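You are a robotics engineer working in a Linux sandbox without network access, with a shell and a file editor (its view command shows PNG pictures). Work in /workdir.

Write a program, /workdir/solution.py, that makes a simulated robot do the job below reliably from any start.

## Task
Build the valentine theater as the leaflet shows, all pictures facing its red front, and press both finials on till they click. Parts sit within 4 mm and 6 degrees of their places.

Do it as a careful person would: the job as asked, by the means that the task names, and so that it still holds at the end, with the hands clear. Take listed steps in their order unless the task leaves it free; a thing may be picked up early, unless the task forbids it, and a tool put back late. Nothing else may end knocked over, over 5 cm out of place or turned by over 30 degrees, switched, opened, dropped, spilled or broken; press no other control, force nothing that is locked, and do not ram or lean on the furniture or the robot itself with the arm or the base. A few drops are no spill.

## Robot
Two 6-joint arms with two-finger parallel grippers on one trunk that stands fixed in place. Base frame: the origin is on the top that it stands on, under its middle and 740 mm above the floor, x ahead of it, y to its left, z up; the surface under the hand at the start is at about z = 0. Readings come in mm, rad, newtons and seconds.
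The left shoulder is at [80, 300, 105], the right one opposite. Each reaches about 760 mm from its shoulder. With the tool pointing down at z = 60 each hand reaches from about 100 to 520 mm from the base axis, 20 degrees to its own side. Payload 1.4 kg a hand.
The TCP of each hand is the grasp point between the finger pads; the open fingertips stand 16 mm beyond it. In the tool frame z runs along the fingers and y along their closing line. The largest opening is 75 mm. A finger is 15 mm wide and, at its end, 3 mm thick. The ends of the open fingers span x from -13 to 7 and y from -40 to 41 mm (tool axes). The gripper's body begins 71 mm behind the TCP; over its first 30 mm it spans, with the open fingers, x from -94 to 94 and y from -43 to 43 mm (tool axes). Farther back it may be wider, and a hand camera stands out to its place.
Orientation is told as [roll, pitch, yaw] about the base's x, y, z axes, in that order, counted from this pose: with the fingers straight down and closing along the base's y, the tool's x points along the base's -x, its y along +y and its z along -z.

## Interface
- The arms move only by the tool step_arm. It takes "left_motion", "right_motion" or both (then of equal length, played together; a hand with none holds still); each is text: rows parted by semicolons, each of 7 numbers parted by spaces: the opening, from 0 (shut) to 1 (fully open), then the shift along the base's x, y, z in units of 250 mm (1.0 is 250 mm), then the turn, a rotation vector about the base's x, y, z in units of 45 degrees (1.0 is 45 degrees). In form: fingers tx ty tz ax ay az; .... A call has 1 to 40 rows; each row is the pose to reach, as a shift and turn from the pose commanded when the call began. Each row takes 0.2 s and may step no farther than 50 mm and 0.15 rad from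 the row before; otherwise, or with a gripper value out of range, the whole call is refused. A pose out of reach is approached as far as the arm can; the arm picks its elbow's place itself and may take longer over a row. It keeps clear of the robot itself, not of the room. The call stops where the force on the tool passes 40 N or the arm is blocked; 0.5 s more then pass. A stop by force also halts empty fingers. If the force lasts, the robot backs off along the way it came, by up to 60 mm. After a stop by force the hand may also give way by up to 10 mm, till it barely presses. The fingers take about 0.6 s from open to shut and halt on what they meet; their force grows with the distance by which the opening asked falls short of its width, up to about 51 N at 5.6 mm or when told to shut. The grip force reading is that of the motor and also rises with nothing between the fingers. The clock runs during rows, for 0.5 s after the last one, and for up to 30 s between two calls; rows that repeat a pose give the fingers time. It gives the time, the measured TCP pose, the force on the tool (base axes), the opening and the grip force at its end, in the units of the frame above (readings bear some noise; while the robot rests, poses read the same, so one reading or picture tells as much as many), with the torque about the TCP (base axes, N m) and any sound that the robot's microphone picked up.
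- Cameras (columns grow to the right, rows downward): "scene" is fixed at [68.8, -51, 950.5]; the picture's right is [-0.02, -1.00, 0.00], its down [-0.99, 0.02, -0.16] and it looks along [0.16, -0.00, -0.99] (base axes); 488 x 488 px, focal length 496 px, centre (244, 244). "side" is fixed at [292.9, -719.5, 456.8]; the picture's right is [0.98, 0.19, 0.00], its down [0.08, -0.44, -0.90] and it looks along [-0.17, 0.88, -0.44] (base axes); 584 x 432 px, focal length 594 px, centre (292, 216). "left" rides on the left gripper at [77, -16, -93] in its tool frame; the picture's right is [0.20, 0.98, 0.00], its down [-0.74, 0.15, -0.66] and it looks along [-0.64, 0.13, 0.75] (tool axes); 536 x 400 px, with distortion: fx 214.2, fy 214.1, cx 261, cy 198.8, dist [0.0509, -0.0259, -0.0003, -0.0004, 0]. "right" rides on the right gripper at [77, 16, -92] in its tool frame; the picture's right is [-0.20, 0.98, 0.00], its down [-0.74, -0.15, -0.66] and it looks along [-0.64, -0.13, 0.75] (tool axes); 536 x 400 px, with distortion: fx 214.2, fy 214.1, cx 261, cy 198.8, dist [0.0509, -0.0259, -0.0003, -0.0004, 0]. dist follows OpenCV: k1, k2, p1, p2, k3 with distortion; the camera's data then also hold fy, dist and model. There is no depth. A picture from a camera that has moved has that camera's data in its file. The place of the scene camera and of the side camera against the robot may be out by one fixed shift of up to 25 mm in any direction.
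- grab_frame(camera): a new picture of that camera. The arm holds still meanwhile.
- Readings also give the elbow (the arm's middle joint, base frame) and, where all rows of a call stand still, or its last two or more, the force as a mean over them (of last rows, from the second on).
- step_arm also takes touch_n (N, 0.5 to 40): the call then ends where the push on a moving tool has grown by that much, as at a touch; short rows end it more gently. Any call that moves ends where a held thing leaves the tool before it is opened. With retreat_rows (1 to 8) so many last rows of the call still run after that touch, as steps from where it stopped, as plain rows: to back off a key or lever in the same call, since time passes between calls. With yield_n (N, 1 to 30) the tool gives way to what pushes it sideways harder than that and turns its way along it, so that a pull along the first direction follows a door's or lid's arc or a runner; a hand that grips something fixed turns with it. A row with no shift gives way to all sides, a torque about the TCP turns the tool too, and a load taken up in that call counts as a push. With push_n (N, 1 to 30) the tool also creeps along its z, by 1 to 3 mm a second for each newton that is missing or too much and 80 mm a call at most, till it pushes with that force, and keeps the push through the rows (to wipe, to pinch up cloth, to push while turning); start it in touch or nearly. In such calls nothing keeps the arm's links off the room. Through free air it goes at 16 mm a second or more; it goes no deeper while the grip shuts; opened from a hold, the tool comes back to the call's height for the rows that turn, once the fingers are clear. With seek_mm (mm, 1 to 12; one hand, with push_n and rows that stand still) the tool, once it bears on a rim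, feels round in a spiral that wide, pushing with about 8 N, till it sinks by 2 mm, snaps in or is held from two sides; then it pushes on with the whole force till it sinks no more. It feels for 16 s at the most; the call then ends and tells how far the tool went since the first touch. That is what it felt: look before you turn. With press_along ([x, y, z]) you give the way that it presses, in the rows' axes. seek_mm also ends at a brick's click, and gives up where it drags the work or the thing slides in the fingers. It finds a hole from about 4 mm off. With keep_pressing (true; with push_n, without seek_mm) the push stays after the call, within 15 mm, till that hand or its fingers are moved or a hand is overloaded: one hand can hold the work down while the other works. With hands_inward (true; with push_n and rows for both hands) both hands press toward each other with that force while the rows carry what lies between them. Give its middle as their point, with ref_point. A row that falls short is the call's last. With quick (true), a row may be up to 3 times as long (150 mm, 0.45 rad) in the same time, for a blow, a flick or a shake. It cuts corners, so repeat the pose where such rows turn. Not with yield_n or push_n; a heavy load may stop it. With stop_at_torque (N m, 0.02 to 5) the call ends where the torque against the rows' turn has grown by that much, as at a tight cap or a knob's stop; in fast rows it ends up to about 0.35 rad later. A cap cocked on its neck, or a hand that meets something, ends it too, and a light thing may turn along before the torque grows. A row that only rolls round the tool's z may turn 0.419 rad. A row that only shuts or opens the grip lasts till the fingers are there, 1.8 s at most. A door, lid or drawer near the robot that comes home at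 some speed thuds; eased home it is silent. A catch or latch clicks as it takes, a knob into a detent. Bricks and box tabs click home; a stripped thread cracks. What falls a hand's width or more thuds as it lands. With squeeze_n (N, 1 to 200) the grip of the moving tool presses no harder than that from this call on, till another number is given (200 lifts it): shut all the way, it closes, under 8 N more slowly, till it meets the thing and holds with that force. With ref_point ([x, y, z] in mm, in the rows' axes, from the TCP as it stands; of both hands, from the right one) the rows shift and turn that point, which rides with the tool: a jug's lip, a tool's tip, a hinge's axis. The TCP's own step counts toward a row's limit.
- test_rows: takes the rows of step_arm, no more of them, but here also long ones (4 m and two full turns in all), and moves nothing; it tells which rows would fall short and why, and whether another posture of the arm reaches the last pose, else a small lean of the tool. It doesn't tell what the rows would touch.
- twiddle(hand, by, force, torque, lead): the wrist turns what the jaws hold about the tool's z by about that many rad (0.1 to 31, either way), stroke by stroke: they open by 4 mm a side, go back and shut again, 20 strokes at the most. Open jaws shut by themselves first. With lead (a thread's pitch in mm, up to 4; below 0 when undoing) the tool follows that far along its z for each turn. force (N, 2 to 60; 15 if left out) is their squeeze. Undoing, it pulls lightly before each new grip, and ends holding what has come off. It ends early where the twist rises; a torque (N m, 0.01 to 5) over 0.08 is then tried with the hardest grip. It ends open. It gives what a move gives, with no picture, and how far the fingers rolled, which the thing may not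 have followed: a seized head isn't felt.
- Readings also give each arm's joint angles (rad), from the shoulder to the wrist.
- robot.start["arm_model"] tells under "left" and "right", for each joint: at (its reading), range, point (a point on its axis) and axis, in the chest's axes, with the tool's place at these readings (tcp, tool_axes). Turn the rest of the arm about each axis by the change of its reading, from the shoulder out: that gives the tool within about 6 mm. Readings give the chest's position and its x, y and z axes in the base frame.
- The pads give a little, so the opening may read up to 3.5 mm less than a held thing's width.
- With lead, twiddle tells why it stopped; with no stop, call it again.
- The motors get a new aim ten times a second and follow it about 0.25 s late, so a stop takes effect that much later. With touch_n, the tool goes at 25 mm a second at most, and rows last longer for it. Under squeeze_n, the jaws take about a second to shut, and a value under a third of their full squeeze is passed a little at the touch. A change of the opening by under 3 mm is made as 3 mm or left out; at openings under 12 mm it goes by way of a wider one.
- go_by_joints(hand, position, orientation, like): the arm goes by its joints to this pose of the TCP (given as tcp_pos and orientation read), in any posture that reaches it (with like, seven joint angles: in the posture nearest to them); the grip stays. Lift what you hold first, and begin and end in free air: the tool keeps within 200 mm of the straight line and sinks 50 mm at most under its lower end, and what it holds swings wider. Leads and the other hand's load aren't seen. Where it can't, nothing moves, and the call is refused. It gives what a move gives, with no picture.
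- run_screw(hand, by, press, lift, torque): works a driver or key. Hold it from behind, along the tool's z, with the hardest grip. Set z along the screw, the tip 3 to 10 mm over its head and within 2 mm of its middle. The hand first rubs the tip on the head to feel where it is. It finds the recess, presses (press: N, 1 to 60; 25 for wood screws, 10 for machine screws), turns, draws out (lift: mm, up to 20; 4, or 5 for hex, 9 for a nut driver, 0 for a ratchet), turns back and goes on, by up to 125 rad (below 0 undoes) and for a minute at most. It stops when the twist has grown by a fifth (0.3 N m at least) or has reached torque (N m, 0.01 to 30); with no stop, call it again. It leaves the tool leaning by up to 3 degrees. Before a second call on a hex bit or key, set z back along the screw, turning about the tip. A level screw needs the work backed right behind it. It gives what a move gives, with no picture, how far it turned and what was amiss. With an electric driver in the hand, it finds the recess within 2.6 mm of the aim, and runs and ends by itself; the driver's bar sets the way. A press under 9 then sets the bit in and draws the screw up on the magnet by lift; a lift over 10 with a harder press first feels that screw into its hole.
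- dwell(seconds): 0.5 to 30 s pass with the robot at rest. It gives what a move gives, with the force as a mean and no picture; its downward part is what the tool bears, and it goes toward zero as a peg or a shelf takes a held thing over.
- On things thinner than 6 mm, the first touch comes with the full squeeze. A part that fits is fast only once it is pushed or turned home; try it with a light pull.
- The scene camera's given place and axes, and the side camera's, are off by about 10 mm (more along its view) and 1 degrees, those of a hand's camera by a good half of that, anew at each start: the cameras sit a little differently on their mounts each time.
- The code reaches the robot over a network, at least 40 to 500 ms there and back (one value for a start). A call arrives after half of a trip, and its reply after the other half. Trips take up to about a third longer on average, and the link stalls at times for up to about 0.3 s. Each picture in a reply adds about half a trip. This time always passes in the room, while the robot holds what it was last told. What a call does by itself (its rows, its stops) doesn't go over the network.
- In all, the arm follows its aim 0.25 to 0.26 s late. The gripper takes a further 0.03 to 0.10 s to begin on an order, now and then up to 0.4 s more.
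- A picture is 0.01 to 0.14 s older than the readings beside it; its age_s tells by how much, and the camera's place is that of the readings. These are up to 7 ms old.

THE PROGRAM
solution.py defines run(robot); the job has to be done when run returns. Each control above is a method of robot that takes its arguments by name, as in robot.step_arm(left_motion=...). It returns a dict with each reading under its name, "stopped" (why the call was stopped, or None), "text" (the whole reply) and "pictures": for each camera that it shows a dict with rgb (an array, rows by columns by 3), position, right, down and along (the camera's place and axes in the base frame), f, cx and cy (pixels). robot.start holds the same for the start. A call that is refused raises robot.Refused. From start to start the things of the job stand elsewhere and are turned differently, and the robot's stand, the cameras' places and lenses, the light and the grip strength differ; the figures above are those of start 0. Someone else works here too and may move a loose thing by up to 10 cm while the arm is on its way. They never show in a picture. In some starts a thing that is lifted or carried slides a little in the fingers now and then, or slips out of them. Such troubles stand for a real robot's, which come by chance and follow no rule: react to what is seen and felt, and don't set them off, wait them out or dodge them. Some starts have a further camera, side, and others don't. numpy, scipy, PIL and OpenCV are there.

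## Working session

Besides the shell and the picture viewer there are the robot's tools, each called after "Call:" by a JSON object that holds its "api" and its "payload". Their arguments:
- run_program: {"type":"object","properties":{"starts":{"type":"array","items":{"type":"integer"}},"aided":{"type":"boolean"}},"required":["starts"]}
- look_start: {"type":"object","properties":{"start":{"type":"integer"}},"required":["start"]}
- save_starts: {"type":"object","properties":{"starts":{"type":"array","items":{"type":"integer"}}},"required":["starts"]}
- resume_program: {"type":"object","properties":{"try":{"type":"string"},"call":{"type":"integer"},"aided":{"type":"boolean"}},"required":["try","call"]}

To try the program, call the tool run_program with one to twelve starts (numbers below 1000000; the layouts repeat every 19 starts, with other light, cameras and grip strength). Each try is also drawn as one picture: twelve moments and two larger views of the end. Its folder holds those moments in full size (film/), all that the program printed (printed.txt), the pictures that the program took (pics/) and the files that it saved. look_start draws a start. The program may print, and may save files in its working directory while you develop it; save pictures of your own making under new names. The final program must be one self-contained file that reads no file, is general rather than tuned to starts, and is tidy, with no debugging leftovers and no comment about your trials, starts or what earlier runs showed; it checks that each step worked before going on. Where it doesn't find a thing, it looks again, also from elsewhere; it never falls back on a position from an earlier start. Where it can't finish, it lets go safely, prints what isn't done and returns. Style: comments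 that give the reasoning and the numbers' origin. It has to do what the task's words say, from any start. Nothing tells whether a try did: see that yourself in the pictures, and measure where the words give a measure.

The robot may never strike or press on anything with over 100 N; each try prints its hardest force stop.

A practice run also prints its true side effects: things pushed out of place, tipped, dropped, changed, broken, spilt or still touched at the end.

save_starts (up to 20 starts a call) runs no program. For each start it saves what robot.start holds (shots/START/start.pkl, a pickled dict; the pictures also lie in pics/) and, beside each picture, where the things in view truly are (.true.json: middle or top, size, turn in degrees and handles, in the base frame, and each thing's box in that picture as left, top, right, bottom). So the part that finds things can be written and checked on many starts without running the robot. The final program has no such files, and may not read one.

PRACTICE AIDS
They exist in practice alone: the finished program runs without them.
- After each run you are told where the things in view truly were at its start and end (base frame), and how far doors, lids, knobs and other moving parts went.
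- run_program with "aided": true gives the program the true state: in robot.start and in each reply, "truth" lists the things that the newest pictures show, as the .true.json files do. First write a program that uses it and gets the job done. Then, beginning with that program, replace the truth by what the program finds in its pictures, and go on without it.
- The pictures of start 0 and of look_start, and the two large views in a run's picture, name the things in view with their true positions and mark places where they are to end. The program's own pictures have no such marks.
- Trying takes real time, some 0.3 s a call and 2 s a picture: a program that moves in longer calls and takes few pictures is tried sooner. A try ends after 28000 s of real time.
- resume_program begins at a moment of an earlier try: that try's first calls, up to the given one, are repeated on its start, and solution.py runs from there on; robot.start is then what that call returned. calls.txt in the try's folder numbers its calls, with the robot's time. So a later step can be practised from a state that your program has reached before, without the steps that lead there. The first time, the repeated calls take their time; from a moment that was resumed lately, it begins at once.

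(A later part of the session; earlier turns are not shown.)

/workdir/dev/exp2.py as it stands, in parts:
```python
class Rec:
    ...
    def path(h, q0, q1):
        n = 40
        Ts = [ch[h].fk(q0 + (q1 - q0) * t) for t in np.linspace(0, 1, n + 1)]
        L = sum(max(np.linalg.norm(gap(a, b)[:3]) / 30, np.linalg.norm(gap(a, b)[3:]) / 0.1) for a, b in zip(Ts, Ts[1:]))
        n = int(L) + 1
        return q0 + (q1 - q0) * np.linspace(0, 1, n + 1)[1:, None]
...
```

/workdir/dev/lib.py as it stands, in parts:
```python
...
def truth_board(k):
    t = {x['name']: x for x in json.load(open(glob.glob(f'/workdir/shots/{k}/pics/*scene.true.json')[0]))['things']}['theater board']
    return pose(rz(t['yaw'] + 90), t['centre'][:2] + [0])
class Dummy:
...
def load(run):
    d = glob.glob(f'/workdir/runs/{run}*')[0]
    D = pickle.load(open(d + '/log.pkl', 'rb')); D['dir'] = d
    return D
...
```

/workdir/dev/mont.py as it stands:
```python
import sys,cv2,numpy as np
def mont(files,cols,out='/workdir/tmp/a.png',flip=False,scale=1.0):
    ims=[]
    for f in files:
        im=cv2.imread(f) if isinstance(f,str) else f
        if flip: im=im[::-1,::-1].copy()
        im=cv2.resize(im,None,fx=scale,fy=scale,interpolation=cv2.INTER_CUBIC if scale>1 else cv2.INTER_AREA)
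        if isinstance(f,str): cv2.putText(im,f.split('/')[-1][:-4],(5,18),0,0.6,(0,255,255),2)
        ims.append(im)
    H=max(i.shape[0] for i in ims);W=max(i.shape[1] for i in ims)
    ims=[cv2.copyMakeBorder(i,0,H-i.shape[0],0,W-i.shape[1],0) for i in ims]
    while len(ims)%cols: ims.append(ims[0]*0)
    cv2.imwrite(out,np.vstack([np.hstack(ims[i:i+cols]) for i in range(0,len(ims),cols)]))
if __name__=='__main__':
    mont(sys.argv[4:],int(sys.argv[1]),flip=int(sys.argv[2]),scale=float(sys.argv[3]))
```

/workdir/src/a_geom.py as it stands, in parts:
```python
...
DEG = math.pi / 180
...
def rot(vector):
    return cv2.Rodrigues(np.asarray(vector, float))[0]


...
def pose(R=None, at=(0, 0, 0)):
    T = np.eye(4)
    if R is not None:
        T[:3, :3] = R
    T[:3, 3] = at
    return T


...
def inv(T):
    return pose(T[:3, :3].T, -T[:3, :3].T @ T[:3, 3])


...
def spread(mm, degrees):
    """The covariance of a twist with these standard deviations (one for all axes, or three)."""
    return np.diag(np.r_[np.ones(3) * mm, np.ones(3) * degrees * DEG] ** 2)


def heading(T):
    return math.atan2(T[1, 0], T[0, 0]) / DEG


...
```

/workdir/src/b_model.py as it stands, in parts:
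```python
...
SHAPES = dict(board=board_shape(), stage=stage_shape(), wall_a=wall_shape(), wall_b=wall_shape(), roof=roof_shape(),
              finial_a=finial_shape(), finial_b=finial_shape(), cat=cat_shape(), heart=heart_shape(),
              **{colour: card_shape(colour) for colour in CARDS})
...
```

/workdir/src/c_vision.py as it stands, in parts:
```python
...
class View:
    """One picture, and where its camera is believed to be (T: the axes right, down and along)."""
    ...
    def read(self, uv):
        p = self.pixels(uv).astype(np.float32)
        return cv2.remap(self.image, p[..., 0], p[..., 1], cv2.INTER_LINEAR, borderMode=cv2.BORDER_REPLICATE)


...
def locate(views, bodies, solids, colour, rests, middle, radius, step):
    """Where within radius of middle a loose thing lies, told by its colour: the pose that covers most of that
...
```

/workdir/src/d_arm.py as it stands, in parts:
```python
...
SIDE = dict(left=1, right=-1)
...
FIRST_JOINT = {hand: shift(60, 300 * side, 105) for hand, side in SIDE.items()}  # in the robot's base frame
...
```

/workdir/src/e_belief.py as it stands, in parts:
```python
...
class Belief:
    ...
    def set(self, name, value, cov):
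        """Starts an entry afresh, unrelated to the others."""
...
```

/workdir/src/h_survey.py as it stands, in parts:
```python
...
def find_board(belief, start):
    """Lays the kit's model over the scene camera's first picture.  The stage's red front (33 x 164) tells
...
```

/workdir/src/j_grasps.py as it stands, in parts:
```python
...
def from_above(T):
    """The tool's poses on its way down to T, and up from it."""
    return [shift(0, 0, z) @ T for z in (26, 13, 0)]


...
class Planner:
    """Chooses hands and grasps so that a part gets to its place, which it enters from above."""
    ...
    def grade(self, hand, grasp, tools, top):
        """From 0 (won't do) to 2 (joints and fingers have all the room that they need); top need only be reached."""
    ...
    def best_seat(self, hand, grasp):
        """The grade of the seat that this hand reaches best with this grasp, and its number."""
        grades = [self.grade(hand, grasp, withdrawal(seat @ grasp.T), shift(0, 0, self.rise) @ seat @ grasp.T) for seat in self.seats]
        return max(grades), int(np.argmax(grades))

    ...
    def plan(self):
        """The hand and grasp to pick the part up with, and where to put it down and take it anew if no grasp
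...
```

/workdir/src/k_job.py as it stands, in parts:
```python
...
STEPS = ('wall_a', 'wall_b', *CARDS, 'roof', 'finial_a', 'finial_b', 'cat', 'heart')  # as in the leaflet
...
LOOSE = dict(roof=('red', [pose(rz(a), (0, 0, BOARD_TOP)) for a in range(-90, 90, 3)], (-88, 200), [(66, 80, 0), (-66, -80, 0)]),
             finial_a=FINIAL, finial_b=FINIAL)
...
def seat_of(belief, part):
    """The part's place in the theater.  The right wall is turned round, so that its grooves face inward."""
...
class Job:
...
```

```bash
cd /workdir && cat src/k_*.py; for f in build harness full lib show dry; do echo "#### $f"; cat dev/$f.py; done
```

```text
# ---------------------------------------------------------------- the job

STEPS = ('wall_a', 'wall_b', *CARDS, 'roof', 'finial_a', 'finial_b', 'cat', 'heart')  # as in the leaflet
# The parts that have no holder: their colour, the poses that they can lie in, where the kit has them, and
# some points of theirs by which two poses are told apart.
FINIAL = ('gold', [shift(0, 0, BOARD_TOP)] + [lying(a) for a in range(0, 360, 15)], (-100, -125), [(0, 0, 0), (0, 0, BALL_Z)])
LOOSE = dict(roof=('red', [pose(rz(a), (0, 0, BOARD_TOP)) for a in range(-90, 90, 3)], (-88, 200), [(66, 80, 0), (-66, -80, 0)]),
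             finial_a=FINIAL, finial_b=FINIAL)
# Offsets (x, y, turn in degrees) to try when a part stays on its slot's rim, which takes it from about 1 mm off.
PECKS = [(0, 0, 0), (0, 0, 0), (0.8, 0, 0), (-0.8, 0, 0), (0, 0.8, 0), (0, -0.8, 0), (0, 0, 0.7), (0, 0, -0.7),
         (1.2, 1.2, 0), (-1.2, -1.2, 0), (1.2, -1.2, 0), (-1.2, 1.2, 0), (2, 0, 0), (-2, 0, 0), (0, 2, 0), (0, -2, 0)]
# How a part may have moved since it was seen: in the fingers, on the board, and as it was let go.
SLID, PUSHED, DROPPED = spread((3, 0.7, 3), (1.5, 4, 1.5)), spread((3, 3, 0), (0, 0, 3)), spread((1, 1, 3), (2, 2, 1))


class Place:
    """Where a part is to go: its possible poses as the belief has them now, the things that these depend on,
    and how far above them it first meets a rim."""

    def __init__(self, poses, anchors, depth):
        self.poses, self.anchors, self.depth = poses, anchors, depth
        self.rise = depth + 13


def seat_of(belief, part):
    """The part's place in the theater.  The right wall is turned round, so that its grooves face inward."""
    at = belief.pose

    def across(x, y, z):
        """The frame midway between this point of the left wall and its mirror image on the right one."""
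        left, right = apply(at('wall_b'), (x, y, z)), apply(at('wall_a'), (-x, y, z))
        return pose(rz(math.atan2(right[0] - left[0], left[1] - right[1]) / DEG), (left + right) / 2)

    height, walls = WALL_TOP - SLOT_FLOOR, ['wall_a', 'wall_b']
    if part in walls:
        T = shift(MIDDLE, WALL_Y, SLOT_FLOOR) if part == 'wall_b' else pose(rz(180), (MIDDLE, -WALL_Y, SLOT_FLOOR))
        return Place(lambda: [at('stage') @ T], ['stage'], STAGE_TOP - SLOT_FLOOR)
    if part in CARDS:
        x, depth = GROOVE_STEP * (2 - CARDS.index(part)), WALL_TOP - STAGE_TOP
        return Place(lambda: [across(x, -0.8, height) @ shift(0, 0, -depth)], walls, depth)
    if part == 'roof':
        return Place(lambda: [across(0, PEG_Y - WALL_Y, height) @ pose(rz(a)) for a in (0, 180)], walls, 18)
    if part == 'cat':
        return Place(lambda: [at('stage') @ shift(-70.05, -30, SLOT_FLOOR)], ['stage'], STAGE_TOP - SLOT_FLOOR)
    if part == 'heart':  # the roof may lie either way round, but the heart is to face the front
        return Place(lambda: [at('roof') @ pose(rz(180 * (at('roof')[0, :3] @ at('stage')[0, :3] < 0)), (0, 0, 4.5))], ['roof'], 15.5)
    wall = 'wall_b' if part == 'finial_a' else 'wall_a'
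    return Place(lambda: [pose(rz(a), apply(at(wall), (0, PEG_Y - WALL_Y, ROOF_TOP - SLOT_FLOOR))) for a in range(0, 360, 15)], [wall], 13.5)


def rest_at(T):
    """A place on the board; the holders there are 12 mm high."""
    return Place(lambda: [T], ['board'], 12)


class Job:
    def __init__(self, robot):
        self.belief = Belief()
        self.hands = Hands(robot, self.belief)
        self.eyes = Eyes(self.hands)
        self.origin, self.built = None, ['stage']

    def prepare(self):
        self.origin = find_board(self.belief, self.hands.robot.start)
        for hand in SIDE:
            self.eyes.rise(hand)
        for hand in SIDE:
            self.eyes.calibrate(hand)
            self.park(hand)

    def park(self, hand):
        """High up and off to the side, out of the other arm's way and the scene camera's view."""
        T = self.origin @ pose(rz(25 * SIDE[hand]) @ ry(-40) @ DOWN, (300, 460 * SIDE[hand], 280))
        if norm(gap(T, self.belief.tool(hand))[:3]) > 30:
            self.hands.travel(hand, T)

    def clear_away(self):
        """Parks both hands, first the one that has a free way."""
        for hand in (*SIDE, 'left'):
            with contextlib.suppress(Trouble):
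                self.park(hand)

    def spot(self, part, views, radius, tolerance):
        """Looks for a loose part by its colour, round where it was.  Tells whether it is in sight, and whether
        it lies farther than tolerance from where it was believed to."""
        belief, (colour, rests, middle, marks) = self.belief, LOOSE[part]
        was = apply(belief.pose(part), marks) if part in belief.value else None
        step = max(radius / 70, 1) * (1.5 if part == 'roof' else 1)
        T, score = locate(views, lambda camera: {name: body for name, body in belief.bodies(camera).items() if name != part},
                          SHAPES[part].solids, colour, rests, middle if was is None else was.mean(0), radius, step)
        moved = was is None or np.linalg.norm(apply(T, marks)[:, None] - was, axis=2).min(1).max() > tolerance
        if score < 0.45 or moved: say('spot', part, views[0].name, round(score, 2), T[:3, 3], round(heading(T)), 'lying' if T[2, 2] < 0.5 else '', moved)
        if score > 0.35 and moved:
            belief.put(part, T, spread((2.5, 2.5, 0.1), (0.1, 0.1, 2 if part == 'roof' else 10)))
            belief.see(views, [part])
        return score > 0.35, moved

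    def survey(self):
        """With both arms out of the way, looks from above at what may have been moved."""
        self.clear_away()
        views = self.eyes.look('scene')
        self.eyes.follow(views, (self.built, PUSHED))
        for part in LOOSE:
            if part not in self.built:
                self.spot(part, views, 150, 9)

    def take(self, part, hand, grasp):
        belief, hands = self.belief, self.hands
        hands.grip[hand] = grasp.opening
        hands.travel(hand, from_above(belief.pose(part) @ grasp.T)[0])
        for k in (1, 2):
            views, before = self.eyes.look(hand), belief.pose(part)
            fits = self.eyes.follow(views, ([part], PUSHED))
            say('approach', part, np.round(fits[part], 2), tw(gap(belief.pose(part), before)))
            if part in LOOSE and self.spot(part, views, 25, 6) != (True, False):
                raise Trouble(f'the {part} is not where it was seen')
            way = from_above(belief.pose(part) @ grasp.T)
            hands.settle(hand, way[k - 1], 1.5, 1.0)
            hands.settle(hand, way[k], 1.0, 0.7)
        T = inv(belief.tool(hand)) @ belief.pose(part)
        width = hands.fingers(hand, 0, squeeze_n=grasp.squeeze)
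        say('width', width, hands.reply[hand + '_grasp_force'], hands.reply[hand + '_ft_force'], tw(gap(T, inv(grasp.T))))
        if not max(1.0, grasp.width - 4) < width < grasp.width + 3:
            raise Trouble(f'the fingers closed to {width:.0f} mm on the {part}')
        # The pads center the part between them and turn it flat against them.
        x, _, z = apply(T, grasp.spot)
        belief.holder[part] = hand
        belief.set(part, pose(rot(np.cross(T[:3, :3] @ grasp.T[:3, 1], (0, 1, 0))) @ T[:3, :3], (x, 0, z)) @ inv(shift(*grasp.spot)), spread(0, 0))
        belief.loosen([part], spread((0.7, 0.3, 0.7), (0.6, 0.8, 0.6)))

    def draw_out(self, part, hand):
        """Lifts the held part straight up till it is clear of all, and looks how it sits in the fingers."""
        belief, space = self.belief, self.hands.space(hand)
        cloud = apply(belief.pose(part), SHAPES[part].cloud)
        up = next((up for up in range(2, 130, 4) if space.blocks.distance(cloud + (0, 0, up)).min() > 10), 26)
        self.hands.slide(hand, shift(0, 0, up) @ belief.tool(hand))
        before = belief.value[part]
        fits = self.eyes.follow(self.eyes.look(hand), ([part], SLID))
        say('lifted', up, np.round(fits[part], 2), tw(gap(belief.value[part], before)), belief.opening[hand])

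    def bring(self, part, hand, grasp, place):
        """Carries the part over its place and has the other hand look on.  Gives the number of the pose taken."""
        belief, hands = self.belief, self.hands
        held = copy.copy(grasp)
        held.T = inv(belief.value[part])
        grade, k = Planner(belief, part, place).best_seat(hand, held)
        say('bring', round(grade, 2), k)
        if grade == 0:
            raise Trouble(f'as the {part} is held, its place is out of reach')
        hands.travel(hand, shift(0, 0, place.rise) @ place.poses()[k] @ held.T)

        def rows(trial):
            """How the state shifts the part's corners against what it is to meet."""
            own = trial.rows(part)
            return np.concatenate([(own - carry(trial.pose(part)[:3, 3] - trial.pose(anchor)[:3, 3]) @ trial.rows(anchor))
                                   * np.c_[[1, 1, 0.5, 25, 25, 50 * (not part.startswith('finial'))]] for anchor in place.anchors])

        tool = place.poses()[k] @ held.T
        below = [(T, ranges) for T in (*withdrawal(tool)[::3], shift(0, 0, place.rise / 2) @ tool) for ranges in hand_boxes(hand, grasp.opening)]
        mouth = place.poses()[k][:3, 3] + (0, 0, place.depth + 5)
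        if not self.eyes.watch(OTHER[hand], mouth, [part, *place.anchors], rows, below): say('NO WATCH')
        return k

    def feel(self, part, hand, seat, heights, limit, give=0.0):
        """Lowers the part toward these heights over the seat, till it pushes with limit newtons (3, once it
        is down) or stays over 2.3 mm behind.  It gives way sideways by a share of what it is pushed aside.
        Tells how high it then is."""
        belief, hands = self.belief, self.hands
        free, log = hands.lift(hand), []
        for height in heights:
            goal = shift(0, 0, height) @ seat
            aside = gap(belief.pose(part), goal) * (1, 1, 0, 1, 1, 1)
            hands.play(hand, hands.line(hand, [nudge(goal, give * aside) @ inv(belief.value[part])], 4))
            now = belief.pose(part)[2, 3] - seat[2, 3]
            log.append((round(float(now), 1), round(hands.lift(hand) - free, 1)))
            if hands.lift(hand) - free > (limit if now > 2.2 else 3) or now - height > limit / 2:
                break
        say('feel', log[-6:], 'max', max(f for _, f in log), tw(gap(belief.pose(part), seat)))
        self.jolt()
        return now

    def jolt(self):
        """The stage stands loose, so a touch may have shifted all that is built, and each part within its play."""
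        self.belief.loosen(self.built, spread((0.3, 0.3, 0), (0, 0, 0.15)))
        for part in self.built[1:]:
            self.belief.loosen([part], spread((0.1, 0.1, 0), (0.05, 0.03, 0.03)))

    def check(self, part):
        """Looks with both hands how the held part and the theater stand to each other."""
        return self.eyes.follow(self.eyes.look(*SIDE), ([part], SLID), (self.built, PUSHED))[part]

    def enter(self, part, hand, place, k):
        """Gets the part's foot past the rim, by light touches: from some 6 N on it would turn in the fingers.
        The cat, which is held by its edges, turns at any touch."""
        belief, hands, depth = self.belief, self.hands, place.depth
        hands.slide(hand, shift(0, 0, depth + 8) @ place.poses()[k] @ inv(belief.value[part]))
        for number, (x, y, turn) in enumerate(PECKS):
            before = belief.value[part]
            fit = self.check(part) if number % 2 == 0 or part == 'cat' else 0
            say('hover', (x, y, turn), np.round(fit, 2), 'moved', tw(gap(belief.value[part], before)), 'off', tw(gap(belief.pose(part), place.poses()[k])))
            seat = shift(x, y, 0) @ place.poses()[k] @ pose(rz(turn))
            for height in (5, 3.2, 1.8):
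                hands.slide(hand, shift(0, 0, depth + height) @ seat @ inv(belief.value[part]))
            say('   at', tw(gap(belief.pose(part), seat)))
            if self.feel(part, hand, seat, depth - np.arange(0, 7.3, 1.2), 4.5) < depth - 4:
                return
            hands.play(hand, hands.line(hand, [shift(0, 0, depth + 7) @ seat @ inv(belief.value[part])], 4))
        raise Trouble(f"the {part} doesn't go into its place")

    def lower(self, part, hand, place, k):
        """Slides the part home: it has to meet a firm stop at the height of its seat, and not before."""
        belief, hands = self.belief, self.hands
        for attempt in range(4):
            seat = place.poses()[k]
            now = belief.pose(part)[2, 3] - seat[2, 3]
            height = self.feel(part, hand, seat, [*np.arange(now - 4, 5, -9), *np.arange(min(now - 1, 4), -7, -1.5)], 6 + 2 * attempt, 0.4)
            hands.play(hand, hands.line(hand, [shift(0, 0, height) @ seat @ inv(belief.value[part])]))  # takes the push off
            if abs(height) < 2.2:
                return
            belief.strain(hand)
            say('lowered', np.round(self.check(part), 2), tw(gap(belief.pose(part), place.poses()[k])))
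        raise Trouble(f'the {part} stops {height:.0f} mm above its place')

    def press(self, part, hand, place, k):
        """Presses a finial down its peg till it clicks.  The wrist is so soft that an aim straight down would
        drag the theater sideways, so the aim is set off by what each joint gives."""
        belief, hands = self.belief, self.hands
        seat = place.poses()[k]
        self.feel(part, hand, seat, np.arange(5.5, 0, -1.2), 3)
        tool, start, drift, clicked = belief.tool(hand), hands.aim[hand], np.zeros(6), False
        for newtons in np.arange(3, 34, 1.5):
            sunk = shift(0, 0, min(0, belief.tool(hand)[2, 3] - tool[2, 3])) @ tool
            hands.play(hand, [nudge(hands.as_read(hand, sunk, newtons * (SERVO + FLEX)), drift)] * 2)
            drift += 0.4 * gap(hands.as_read(hand, sunk, newtons * FLEX), hands.reading[hand]) * (1, 1, 0, 1, 1, 1)
            say('press', newtons, tw(gap(belief.pose(part), seat)), np.array(hands.reply[hand + '_ft_force']), tw(drift))
            if 'snap' in hands.reply.get('heard', '') or 'click' in hands.reply.get('heard', ''):
                clicked = True
                break
        hands.play(hand, hands.line(hand, [shift(0, 0, 0.5 - clicked * (tool[2, 3] - (seat @ inv(belief.value[part]))[2, 3])) @ tool], 4))
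        say('eased', tw(gap(belief.pose(part), seat)), np.array(hands.reply[hand + '_ft_force']))
        for _ in range(4):
            self.jolt()
        if not clicked:
            raise Trouble(f"the {part} doesn't click")

    def set_down(self, part, hand, grasp, place):
        belief, hands, resting = self.belief, self.hands, place.anchors == ['board']
        self.draw_out(part, hand)
        k = self.bring(part, hand, grasp, place)
        mark(self, part + ' over')
        self.enter(part, hand, place, k)
        (self.press if part.startswith('finial') and not resting else self.lower)(part, hand, place, k)
        T = place.poses()[k]
        hands.fingers(hand, grasp.opening)
        belief.put(part, T, spread((0.35, 0.35, 0.15), (0.15, 0.15, 0.3)) + resting * PUSHED / 9)
        hands.slide(hand, *withdrawal(belief.tool(hand))[1:])
        fits = self.eyes.follow(self.eyes.look(*SIDE), ([part], DROPPED), (self.built + [part] * (not resting), PUSHED))
        off = gap(belief.pose(part), place.poses()[k])
        say('left', part, np.round(fits[part], 2), tw(off))

    def advance(self, part):
        """Brings the part to its seat, or to where it can be taken in a better way."""
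        belief = self.belief
        self.survey()
        mark(self, part)
        seat = seat_of(belief, part)
        hand, grasp, rest = Planner(belief, part, seat).plan()
        say('PLAN', part, hand, desc(grasp), None if rest is None else (rest[:2, 3], round(heading(rest))))
        try:
            self.take(part, hand, grasp)
        except Trouble as trouble:
            say('TROUBLE', trouble)
            self.hands.fingers(hand, grasp.opening)
            self.hands.slide(hand, shift(0, 0, 20) @ belief.tool(hand))
            return
        self.set_down(part, hand, grasp, seat if rest is None else rest_at(rest))
        if rest is None:
            self.built.append(part)
#### build
import sys,glob,pickle,base64
def source(extra=()):
    return ''.join(open(f).read() for f in sorted(glob.glob('/workdir/src/[a-z]_*.py')))+''.join('\n\n'+open(f).read() for f in extra)
if __name__=='__main__':
    # build.py [files] [@run:call]  (the checkpoint at that call is embedded for resume_program)
    s=source([a for a in sys.argv[1:] if a[0]!='@'])
    for a in sys.argv[1:]:
        if a[0]=='@':
            run,n=a[1:].split(':'); D=pickle.load(open(glob.glob(f'/workdir/runs/{run}*')[0]+'/log.pkl','rb'))
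            s+=f"\nFIRST = {n}\nCHECKPOINT = {base64.b64encode(D['marks'][int(n)][1])!r}\n"
    open('/workdir/solution.py','w').write(s)
#### harness
import pickle, time, zlib, base64, traceback
np.set_printoptions(precision=2, suppress=True, linewidth=200)
class Rec:
    """Logs every call; pictures are kept as PNG files by the runner, so only their data go into the log."""
    def __init__(s, robot):
        s._r = robot; s.start = robot.start; s.Refused = robot.Refused; s.log = []; s.n = 0; s.states = []; s.truth = {}; s.marks = {}
        s.keep(robot.start)
    def keep(s, r):
        if r.get('truth'): s.truth = r['truth']
    def __getattr__(s, name):
        def call(**kw):
            r = getattr(s._r, name)(**kw); s.n += 1; s.keep(r)
            q = dict(r)
            if q.get('pictures'):
                q['pictures'] = {c: dict(p, rgb=cv2.imencode('.jpg', p['rgb'], [cv2.IMWRITE_JPEG_QUALITY, 97, cv2.IMWRITE_JPEG_SAMPLING_FACTOR, cv2.IMWRITE_JPEG_SAMPLING_FACTOR_444])[1]) for c, p in q['pictures'].items()}
            s.log.append((name, kw, q))
            for k in r:
                if 'out of reach' in k or 'sound' in k or 'heard' in k or (k == 'stopped' and r[k]): print(f'  [{s.n + FIRST}]', k, r[k])
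            return r
        return call
REC = None
def dump(b): return dict(value=dict(b.value), cov=b.cov.astype(np.float32), span=dict(b.span), holder=dict(b.holder), angles=dict(b.angles), opening=dict(b.opening), play=dict(b.play), mast=getattr(b, 'mast', None))
_see = Belief.see
def see(self, views, unsure=(), names=None):
    before = dump(self); f = _see(self, views, unsure, names)
    if REC is not None and hasattr(self, 'mast'):
        REC.states.append(dict(n=REC.n, cams=[v.name for v in views], unsure=unsure, names=names, before=before, after=dict(self.value), fit=f))
    return f
Belief.see = see
def say(*a): print(f'[{REC.n + FIRST}]', *a)
def desc(g):
    z=g.T[:3,2]; return 'hd%d t%d at%s'%(round(math.atan2(-g.T[0,1],g.T[1,1])/DEG),round(math.acos(-z[2])/DEG),tuple(g.spot))
def tw(t): return np.r_[t[:3], t[3:] / DEG]
def logged(robot, main):
    global REC
    REC = Rec(robot)
    try: main(REC)
    except Exception: print(traceback.format_exc(limit=-3))
    finally:
        st = dict(robot.start)
        pickle.dump(dict(start=st, log=REC.log, states=REC.states, marks=REC.marks, first=FIRST), open('log.pkl', 'wb'))

FIRST = 0
CHECKPOINT = None
def plain(job):
    H = job.hands
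    return dict(belief={k: v for k, v in job.belief.__dict__.items()},
                hands={k: v for k, v in H.__dict__.items() if k not in ('robot', 'belief', 'lenses', 'reply')},
                lenses={h: dict(v.__dict__, image=v.image.shape) for h, v in H.lenses.items()},
                job={k: v for k, v in job.__dict__.items() if k not in ('belief', 'hands', 'eyes')})
def mark(job, label=''):
    REC.marks[REC.n + FIRST] = (label, zlib.compress(pickle.dumps(plain(job)))); say('mark', label)
def restore(robot):
    d = pickle.loads(zlib.decompress(base64.b64decode(CHECKPOINT)))
    job = Job.__new__(Job); job.belief = Belief(); job.belief.__dict__.update(d['belief'])
    H = job.hands = Hands.__new__(Hands); H.__dict__.update(d['hands']); H.robot = robot; H.belief = job.belief; H.reply = robot.start; H.lenses = {}
    for h, v in d['lenses'].items():
        H.lenses[h] = View.__new__(View); H.lenses[h].__dict__.update(v, image=np.zeros(v['image'], np.float32))
    job.eyes = Eyes(H); job.__dict__.update(d['job'])
    return job
#### full
def main(robot):
    if CHECKPOINT: J = restore(robot)
    else: J = Job(robot); J.prepare()
    for part in STEPS:
        for _ in range(4):
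            if part not in J.built: J.advance(part)
        say('cpu', round(time.process_time()))
    J.clear_away()
def run(robot):
    logged(robot, main)
#### lib
import sys,pickle,time,json,glob,copy,os
sys.path.insert(0,'/workdir/dev')
for _f in sorted(glob.glob('/workdir/src/[a-z]_*.py')): exec(compile(open(_f).read(),_f,'exec'))
from mont import mont
np.set_printoptions(precision=2, suppress=True, linewidth=170)
def overlay(belief, view, names=None, s=2, crop=None):
    view.T = belief.pose(view.name)
    E = Edges(view, belief.bodies(view.name), names or belief.things(), spacing=5.0)
    im = cv2.resize(np.clip(view.image[:, :, ::-1] * 128, 0, 255).astype(np.uint8), None, fx=s, fy=s, interpolation=cv2.INTER_CUBIC)
    if len(E.uv):
        E.match(3); d, m = E.pick(np.zeros(len(E.uv)), 1.5)
        for i, p in enumerate((view.pixels(E.uv) + 0.5) * s - 0.5):
            good = m[i] > 0.15 and abs(d[i]) < 1
            cv2.circle(im, tuple(int(v * 16) for v in p), 14, (0, 255, 0) if good else (0, 0, 255), -1, cv2.LINE_AA, 4)
    if crop is not None:
        c = (view.pixels(view.project(np.array(crop[0], float))[0]) * s).astype(int); r = int(crop[1] * s)
        im = cv2.getRectSubPix(im, (2 * r, 2 * r), (float(c[0]), float(c[1])))
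    return im[::-1, ::-1].copy() if view.name.split()[0] in SIDE else im
def truth_board(k):
    t = {x['name']: x for x in json.load(open(glob.glob(f'/workdir/shots/{k}/pics/*scene.true.json')[0]))['things']}['theater board']
    return pose(rz(t['yaw'] + 90), t['centre'][:2] + [0])
class Dummy:
    def __init__(s, start): s.start = start
def load(run):
    d = glob.glob(f'/workdir/runs/{run}*')[0]
    D = pickle.load(open(d + '/log.pkl', 'rb')); D['dir'] = d
    return D
def picture(D, n):
    """view for call number n (1-based)"""
    name, kw, r = D['log'][n - 1]; c = kw['camera']; p = dict(r['pictures'][c]); p['rgb'] = cv2.imdecode(p['rgb'], 1)
    return View(c + ' camera', p)
def state(D, s, after=True):
    b = Belief(); b.__dict__.update(copy.deepcopy(s['before'])); b.cov = b.cov.astype(float)
    if after: b.value = dict(s['after'])
    views = []
    for c in s['cams']:
        n = max(i + 1 for i in range(s['n']) if D['log'][i][0] == 'grab_frame' and D['log'][i][1]['camera'] + ' camera' == c)
        views.append(picture(D, n))
    for v in views: v.T = b.pose(v.name)
    return b, views
def job_at(D, n):
    import zlib, base64
    g = dict(globals()); exec(open('/workdir/dev/harness.py').read().split('FIRST = 0')[1], g)
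    g.update(zlib=zlib, base64=base64, CHECKPOINT=base64.b64encode(D['marks'][n][1]))
    return g['restore'](Dummy({}))
#### show
exec(open('/workdir/dev/lib.py').read())
# show.py run scale cols n1 n2 ... : overlays of the states whose call number is n
D=load(sys.argv[1]); ims=[]
for n in map(int,sys.argv[4:]):
    s=[s for s in D['states'] if s['n']+D.get('first',0)==n][int(os.environ.get('K',0))]
    b,vs=state(D,s)
    for v in vs:
        if v.name[0] not in os.environ.get('CAM','lr'): continue
        im=overlay(b,v,s=float(sys.argv[2])); cv2.putText(im,'%d %s %.2f'%(n,v.name,s['fit'][v.name][0]),(3,16),0,0.6,(0,255,255),2); ims.append(im)
mont(ims,int(sys.argv[3]))
#### dry
exec(open('/workdir/dev/lib.py').read())
def setup(k):
    st=pickle.load(open(f'/workdir/shots/{k}/start.pkl','rb'))
    b=Belief(); H=Hands(Dummy(st),b); o=find_board(b,st); TB=truth_board(k)
    for h in SIDE: b.value[h+' base']=inv(TB)@FIRST_JOINT[h]@pose(rot((0,-0.02,0)),(0,0,-1.6))
    v=View('scene camera',st['pictures']['scene']); v.T=b.pose(v.name)
    FR=[shift(0,0,6)]+[pose(rz(a)@ry(84.4),(0,0,6+9.6))@shift(0,0,-17) for a in range(0,360,15)]
    T,s=locate([v],b.bodies,SHAPES['roof'].solids,'red',[pose(rz(a),(0,0,6)) for a in range(-90,90,3)],(-88,200),170,3); b.set('roof',T,spread(1,1))
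    for name in ('finial_a','finial_b'):
        T,s=locate([v],b.bodies,SHAPES[name].solids,'gold',FR,(-100,-125),150,2); b.set(name,T,spread(3,5))
    return b
SEATS=dict(wall_a=[pose(rz(180),(MIDDLE,-WALL_Y,12))],wall_b=[shift(MIDDLE,WALL_Y,12)],
  **{c:[shift(MIDDLE+22*(2-i),0,26)] for i,c in enumerate(CARDS)},roof=[pose(rz(a),(MIDDLE,0,134)) for a in (0,180)],
  finial_a=[pose(rz(a),(MIDDLE,PEG_Y,138.5)) for a in range(0,360,15)],finial_b=[pose(rz(a),(MIDDLE,-PEG_Y,138.5)) for a in range(0,360,15)],
  cat=[shift(-70,-30,12)],heart=[shift(MIDDLE,0,138.5)])
def desc(g):
    z=g.T[:3,2]; return 'hd%d t%d at%s'%(round(math.atan2(-g.T[0,1],g.T[1,1])/DEG),round(math.acos(-z[2])/DEG),(g.T[:3,3]+5*z).round().astype(int))
if __name__=='__main__':
  for k in map(int,sys.argv[1:]):
    b=setup(k); print('start',k)
    for part,seats in SEATS.items():
        print('  ',part,'lying' if b.pose(part)[2,2]<0.5 else '',end=' ')
        for stage in range(2):
          t=time.time(); P=Planner(b,part,seats,122 if part in CARDS else 28)
          try:
            h,g,rest=P.plan(); T=b.pose(part)@g.T; w=from_above(T)
            print(h,desc(g),'pick %.2f'%P.grade(h,g,w,w[0]),end=' ')
            if rest is None: print('seat %.2f'%P.best_seat(h,g)[0],end=' '); break
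            w=from_above(rest@g.T); print('rest %.2f'%P.grade(h,g,w,w[0]),rest[:2,3].round(),round(heading(rest)),'%.1fs ->'%(time.time()-t),end=' '); b.value[part]=rest
          except Trouble as e: print('FAIL',e,end=' '); break
        print('%.1fs'%(time.time()-t))
        b.value[part]=seats[0]
```

```bash
cd /workdir && cat > dev/dry.py <<'EOF'
exec(open('/workdir/dev/lib.py').read())
def setup(k):
    st=pickle.load(open(f'/workdir/shots/{k}/start.pkl','rb'))
    J=Job(Dummy(st)); b=J.belief; J.origin=find_board(b,st); TB=truth_board(k)
    for h in SIDE: b.value[h+' base']=inv(TB)@FIRST_JOINT[h]@pose(rot((0,-0.02,0)),(0,0,-1.6))
    v=View('scene camera',st['pictures']['scene']); v.T=b.pose(v.name)
    for name,(colour,rests,middle,marks) in LOOSE.items():
        T,s=locate([v],b.bodies,SHAPES[name].solids,colour,rests,middle,170,3 if name=='roof' else 2); b.set(name,T,spread(1,1))
    return J
def say(*a): pass
def desc(g):
    z=g.T[:3,2]; return 'hd%d t%d at%s'%(round(math.atan2(-g.T[0,1],g.T[1,1])/DEG),round(math.acos(-z[2])/DEG),tuple(int(v) for v in g.spot))
def dry(J,parts=STEPS,verbose=True):
    b=J.belief; ok=True
    for part in parts:
        out=['  ',part,'lying' if b.pose(part)[2,2]<0.5 else '']; low=2
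        if part in LOOSE: out+=[b.pose(part)[:2,3].round()]
        for stage in range(3):
          t=time.time(); place=seat_of(b,part); P=Planner(b,part,place)
          try:
            h,g,rest=P.plan(); T=b.pose(part)@g.T; w=from_above(T); gr=P.grade(h,g,w,w[0]); low=min(low,gr)
            out+=[h,desc(g),'pick %.2f'%gr]
            if rest is None: gr=P.best_seat(h,g)[0]; low=min(low,gr); out+=['seat %.2f'%gr]; break
            w=from_above(rest@g.T); low=0; out+=['rest %.2f'%P.grade(h,g,w,w[0]),rest[:2,3].round(),round(heading(rest)),'%.1fs ->'%(time.time()-t)]; b.value[part]=rest
          except Trouble as e: out+=['FAIL',e]; low=0; ok=False; break
        if verbose or low<1.5: print(*out,'%.1fs'%(time.time()-t),flush=True)
        b.value[part]=place.poses()[0]
    return ok
if __name__=='__main__':
  for k in map(int,sys.argv[1:]):
    J=setup(k); print('start',k); dry(J,verbose=bool(os.environ.get('V')))
EOF
(OMP_NUM_THREADS=1 python3 dev/dry.py 0 1 2 3 4 5 6 > tmp/d1.txt 2>&1 &) ; OMP_NUM_THREADS=1 python3 dev/dry.py 7 8 9 10 11 12 13 > tmp/d2.txt 2>&1; sleep 20; cat tmp/d1.txt tmp/d2.txt
```

```text
start 0
   wall_a  left hd0 t40 at(0, 0, 106) pick 2.00 rest 2.00 [115.   7.] -89 0.4s -> right hd180 t40 at(0, 0, 106) pick 2.00 seat 2.00 0.0s
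   finial_a lying [-159. -127.] right hd0 t95 at(0, 0, 24) pick 1.34 seat 2.00 0.7s
   finial_b lying [ -56. -129.] right hd180 t65 at(0, 0, 24) pick 1.25 seat 1.49 0.7s
   cat  right hd90 t20 at(0, 0, 64) pick 2.00 rest 2.00 [ -25. -150.] 0 0.1s -> left hd0 t45 at(0, 0, 68) pick 2.00 seat 1.93 0.0s
start 1
   wall_a  left hd0 t40 at(0, 0, 106) pick 2.00 rest 2.00 [-127.   98.] -80 0.4s -> right hd180 t40 at(0, 0, 106) pick 2.00 seat 2.00 0.0s
   blue  right hd90 t45 at(0, -15, 98) pick 1.86 seat 1.48 0.1s
   yellow  right hd90 t50 at(0, 0, 98) pick 2.00 seat 1.42 0.1s
   finial_a lying [ -48. -156.] left hd180 t75 at(0, 0, 24) pick 1.36 seat 1.75 0.7s
start 2
   wall_a  FAIL no hand can bring the wall_a to its place 0.4s
   blue  right hd90 t45 at(0, -30, 98) pick 2.00 seat 1.24 0.0s
   yellow  right hd90 t55 at(0, 0, 98) pick 2.00 seat 1.34 0.0s
   green  right hd90 t50 at(0, -15, 98) pick 2.00 seat 1.42 0.0s
   pink  right hd90 t55 at(0, 0, 98) pick 2.00 seat 1.34 0.1s
   curtain  right hd90 t55 at(0, 0, 98) pick 2.00 seat 1.34 0.0s
start 3
   wall_a  left hd0 t40 at(0, 0, 106) pick 2.00 rest 2.00 [117. -16.] -90 0.4s -> right hd180 t40 at(0, 0, 106) pick 2.00 seat 2.00 0.0s
start 4
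   wall_a  left hd0 t40 at(0, 0, 106) pick 2.00 rest 2.00 [-123.   21.] -98 0.5s -> right hd180 t40 at(0, 0, 106) pick 2.00 seat 2.00 0.0s
   blue  left hd-90 t50 at(0, 30, 98) pick 1.58 seat 0.42 0.1s
   yellow  right hd90 t50 at(0, 0, 98) pick 2.00 seat 1.40 0.1s
   finial_a lying [-104. -153.] right hd0 t95 at(0, 0, 24) pick 1.34 seat 2.00 0.7s
start 5
   wall_a  left hd0 t40 at(0, 0, 106) pick 2.00 rest 2.00 [-125.  -39.] -87 0.3s -> right hd180 t40 at(0, 0, 106) pick 2.00 seat 2.00 0.0s
   blue  FAIL no hand can bring the blue to its place 0.1s
   yellow  right hd90 t55 at(0, -15, 98) pick 2.00 seat 1.34 0.1s
   green  right hd90 t50 at(0, -15, 98) pick 2.00 seat 1.21 0.1s
   pink  right hd90 t50 at(0, 0, 98) pick 2.00 seat 1.42 0.1s
   roof  [-88. 200.] left hd90 t28 at(0, 18, 20) pick 1.54 seat 1.33 0.1s
start 6
   wall_a  left hd0 t40 at(0, 0, 106) pick 2.00 rest 2.00 [106.  15.] -91 0.4s -> right hd180 t40 at(0, 0, 106) pick 2.00 seat 2.00 0.0s
   green  right hd90 t40 at(0, 0, 98) pick 1.48 seat 1.48 0.1s
   finial_a lying [-104. -107.] right hd180 t85 at(0, 0, 24) pick 0.66 rest 1.47 [-109.  137.] 178 1.1s -> right hd0 t95 at(0, 0, 24) pick 1.22 seat 1.93 0.8s
   cat  right hd90 t10 at(0, 0, 64) pick 1.79 rest 1.99 [  51. -240.] 0 0.1s -> right hd0 t45 at(0, 0, 68) pick 2.00 seat 1.93 0.0s
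start 7
   wall_a  left hd0 t40 at(0, 0, 106) pick 2.00 rest 2.00 [117. -16.] -90 0.4s -> right hd180 t40 at(0, 0, 106) pick 2.00 seat 2.00 0.0s
   blue  right hd90 t45 at(0, -15, 98) pick 1.91 seat 1.48 0.1s
   yellow  right hd90 t50 at(0, 0, 98) pick 2.00 seat 1.42 0.1s
   finial_a lying [ -60. -156.] left hd180 t75 at(0, 0, 24) pick 1.36 seat 1.75 0.7s
start 8
   wall_a  left hd0 t40 at(0, 0, 106) pick 2.00 rest 2.00 [106.  15.] -91 0.4s -> right hd180 t40 at(0, 0, 106) pick 2.00 seat 2.00 0.0s
   blue  right hd90 t45 at(0, 30, 98) pick 1.39 seat 1.45 0.1s
   yellow  right hd90 t50 at(0, 15, 98) pick 1.53 seat 1.38 0.1s
   green  right hd90 t45 at(0, 30, 98) pick 1.45 seat 1.48 0.1s
   finial_a lying [ -66. -128.] right hd180 t65 at(0, 0, 24) pick 1.25 seat 1.23 0.7s
   cat  right hd90 t20 at(0, 0, 64) pick 1.99 rest 2.00 [ -25. -150.] 0 0.1s -> right hd0 t45 at(0, 0, 68) pick 2.00 seat 1.93 0.0s
start 9
   wall_a  left hd0 t40 at(0, 0, 106) pick 2.00 rest 2.00 [117. -16.] -90 0.4s -> right hd180 t40 at(0, 0, 106) pick 2.00 seat 2.00 0.0s
   blue  right hd90 t45 at(0, -15, 98) pick 1.92 seat 1.48 0.1s
   yellow  right hd90 t50 at(0, 0, 98) pick 2.00 seat 1.42 0.1s
   finial_a lying [ -67. -145.] left hd180 t75 at(0, 0, 24) pick 1.33 seat 1.75 0.7s
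start 10
   wall_a  left hd0 t40 at(0, 0, 106) pick 2.00 rest 2.00 [-123.   21.] -98 0.4s -> right hd180 t40 at(0, 0, 106) pick 2.00 seat 2.00 0.0s
   blue  right hd90 t45 at(0, -15, 98) pick 1.92 seat 1.48 0.1s
   yellow  right hd90 t50 at(0, 0, 98) pick 2.00 seat 1.42 0.1s
   finial_a lying [-103. -145.] right hd0 t85 at(0, 0, 24) pick 1.47 seat 2.00 0.7s
start 11
   wall_a  left hd0 t40 at(0, 0, 106) pick 2.00 rest 2.00 [-123.   21.] -98 0.3s -> right hd180 t40 at(0, 0, 106) pick 2.00 seat 2.00 0.0s
   blue  left hd-90 t50 at(0, 30, 98) pick 1.56 seat 0.40 0.1s
   yellow  right hd90 t50 at(0, 0, 98) pick 2.00 seat 1.38 0.1s
start 12
   wall_a  left hd0 t40 at(0, 0, 106) pick 2.00 rest 2.00 [117. -16.] -90 0.4s -> right hd180 t40 at(0, 0, 106) pick 2.00 seat 2.00 0.0s
   blue  right hd90 t45 at(0, -15, 98) pick 1.90 seat 1.48 0.1s
   yellow  right hd90 t50 at(0, 0, 98) pick 2.00 seat 1.42 0.1s
start 13
   wall_a  left hd0 t40 at(0, 0, 106) pick 2.00 rest 2.00 [115.   7.] -89 0.4s -> right hd180 t40 at(0, 0, 106) pick 2.00 seat 2.00 0.0s
   cat  right hd90 t20 at(0, 0, 64) pick 2.00 rest 2.00 [ -25. -150.] 0 0.2s -> left hd0 t45 at(0, 0, 68) pick 2.00 seat 1.93 0.0s
```

```bash
cd /workdir && cat dev/mont.py && python3 - <<'EOF'
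import cv2,glob,sys
sys.path.insert(0,'dev')
from mont import mont
ims=[]
for k in (0,1,2,4,5,6,7,8):
    im=cv2.imread(glob.glob(f'shots/{k}/pics/*scene.png')[0]); cv2.putText(im,str(k),(5,25),0,0.9,(0,0,255),2); ims.append(im[:400])
mont(ims,4)
EOF
```

```text
import sys,cv2,numpy as np
def mont(files,cols,out='/workdir/tmp/a.png',flip=False,scale=1.0):
    ims=[]
    for f in files:
        im=cv2.imread(f) if isinstance(f,str) else f
        if flip: im=im[::-1,::-1].copy()
        im=cv2.resize(im,None,fx=scale,fy=scale,interpolation=cv2.INTER_CUBIC if scale>1 else cv2.INTER_AREA)
        if isinstance(f,str): cv2.putText(im,f.split('/')[-1][:-4],(5,18),0,0.6,(0,255,255),2)
        ims.append(im)
    H=max(i.shape[0] for i in ims);W=max(i.shape[1] for i in ims)
    ims=[cv2.copyMakeBorder(i,0,H-i.shape[0],0,W-i.shape[1],0) for i in ims]
    while len(ims)%cols: ims.append(ims[0]*0)
    cv2.imwrite(out,np.vstack([np.hstack(ims[i:i+cols]) for i in range(0,len(ims),cols)]))
if __name__=='__main__':
    mont(sys.argv[4:],int(sys.argv[1]),flip=int(sys.argv[2]),scale=float(sys.argv[3]))
```

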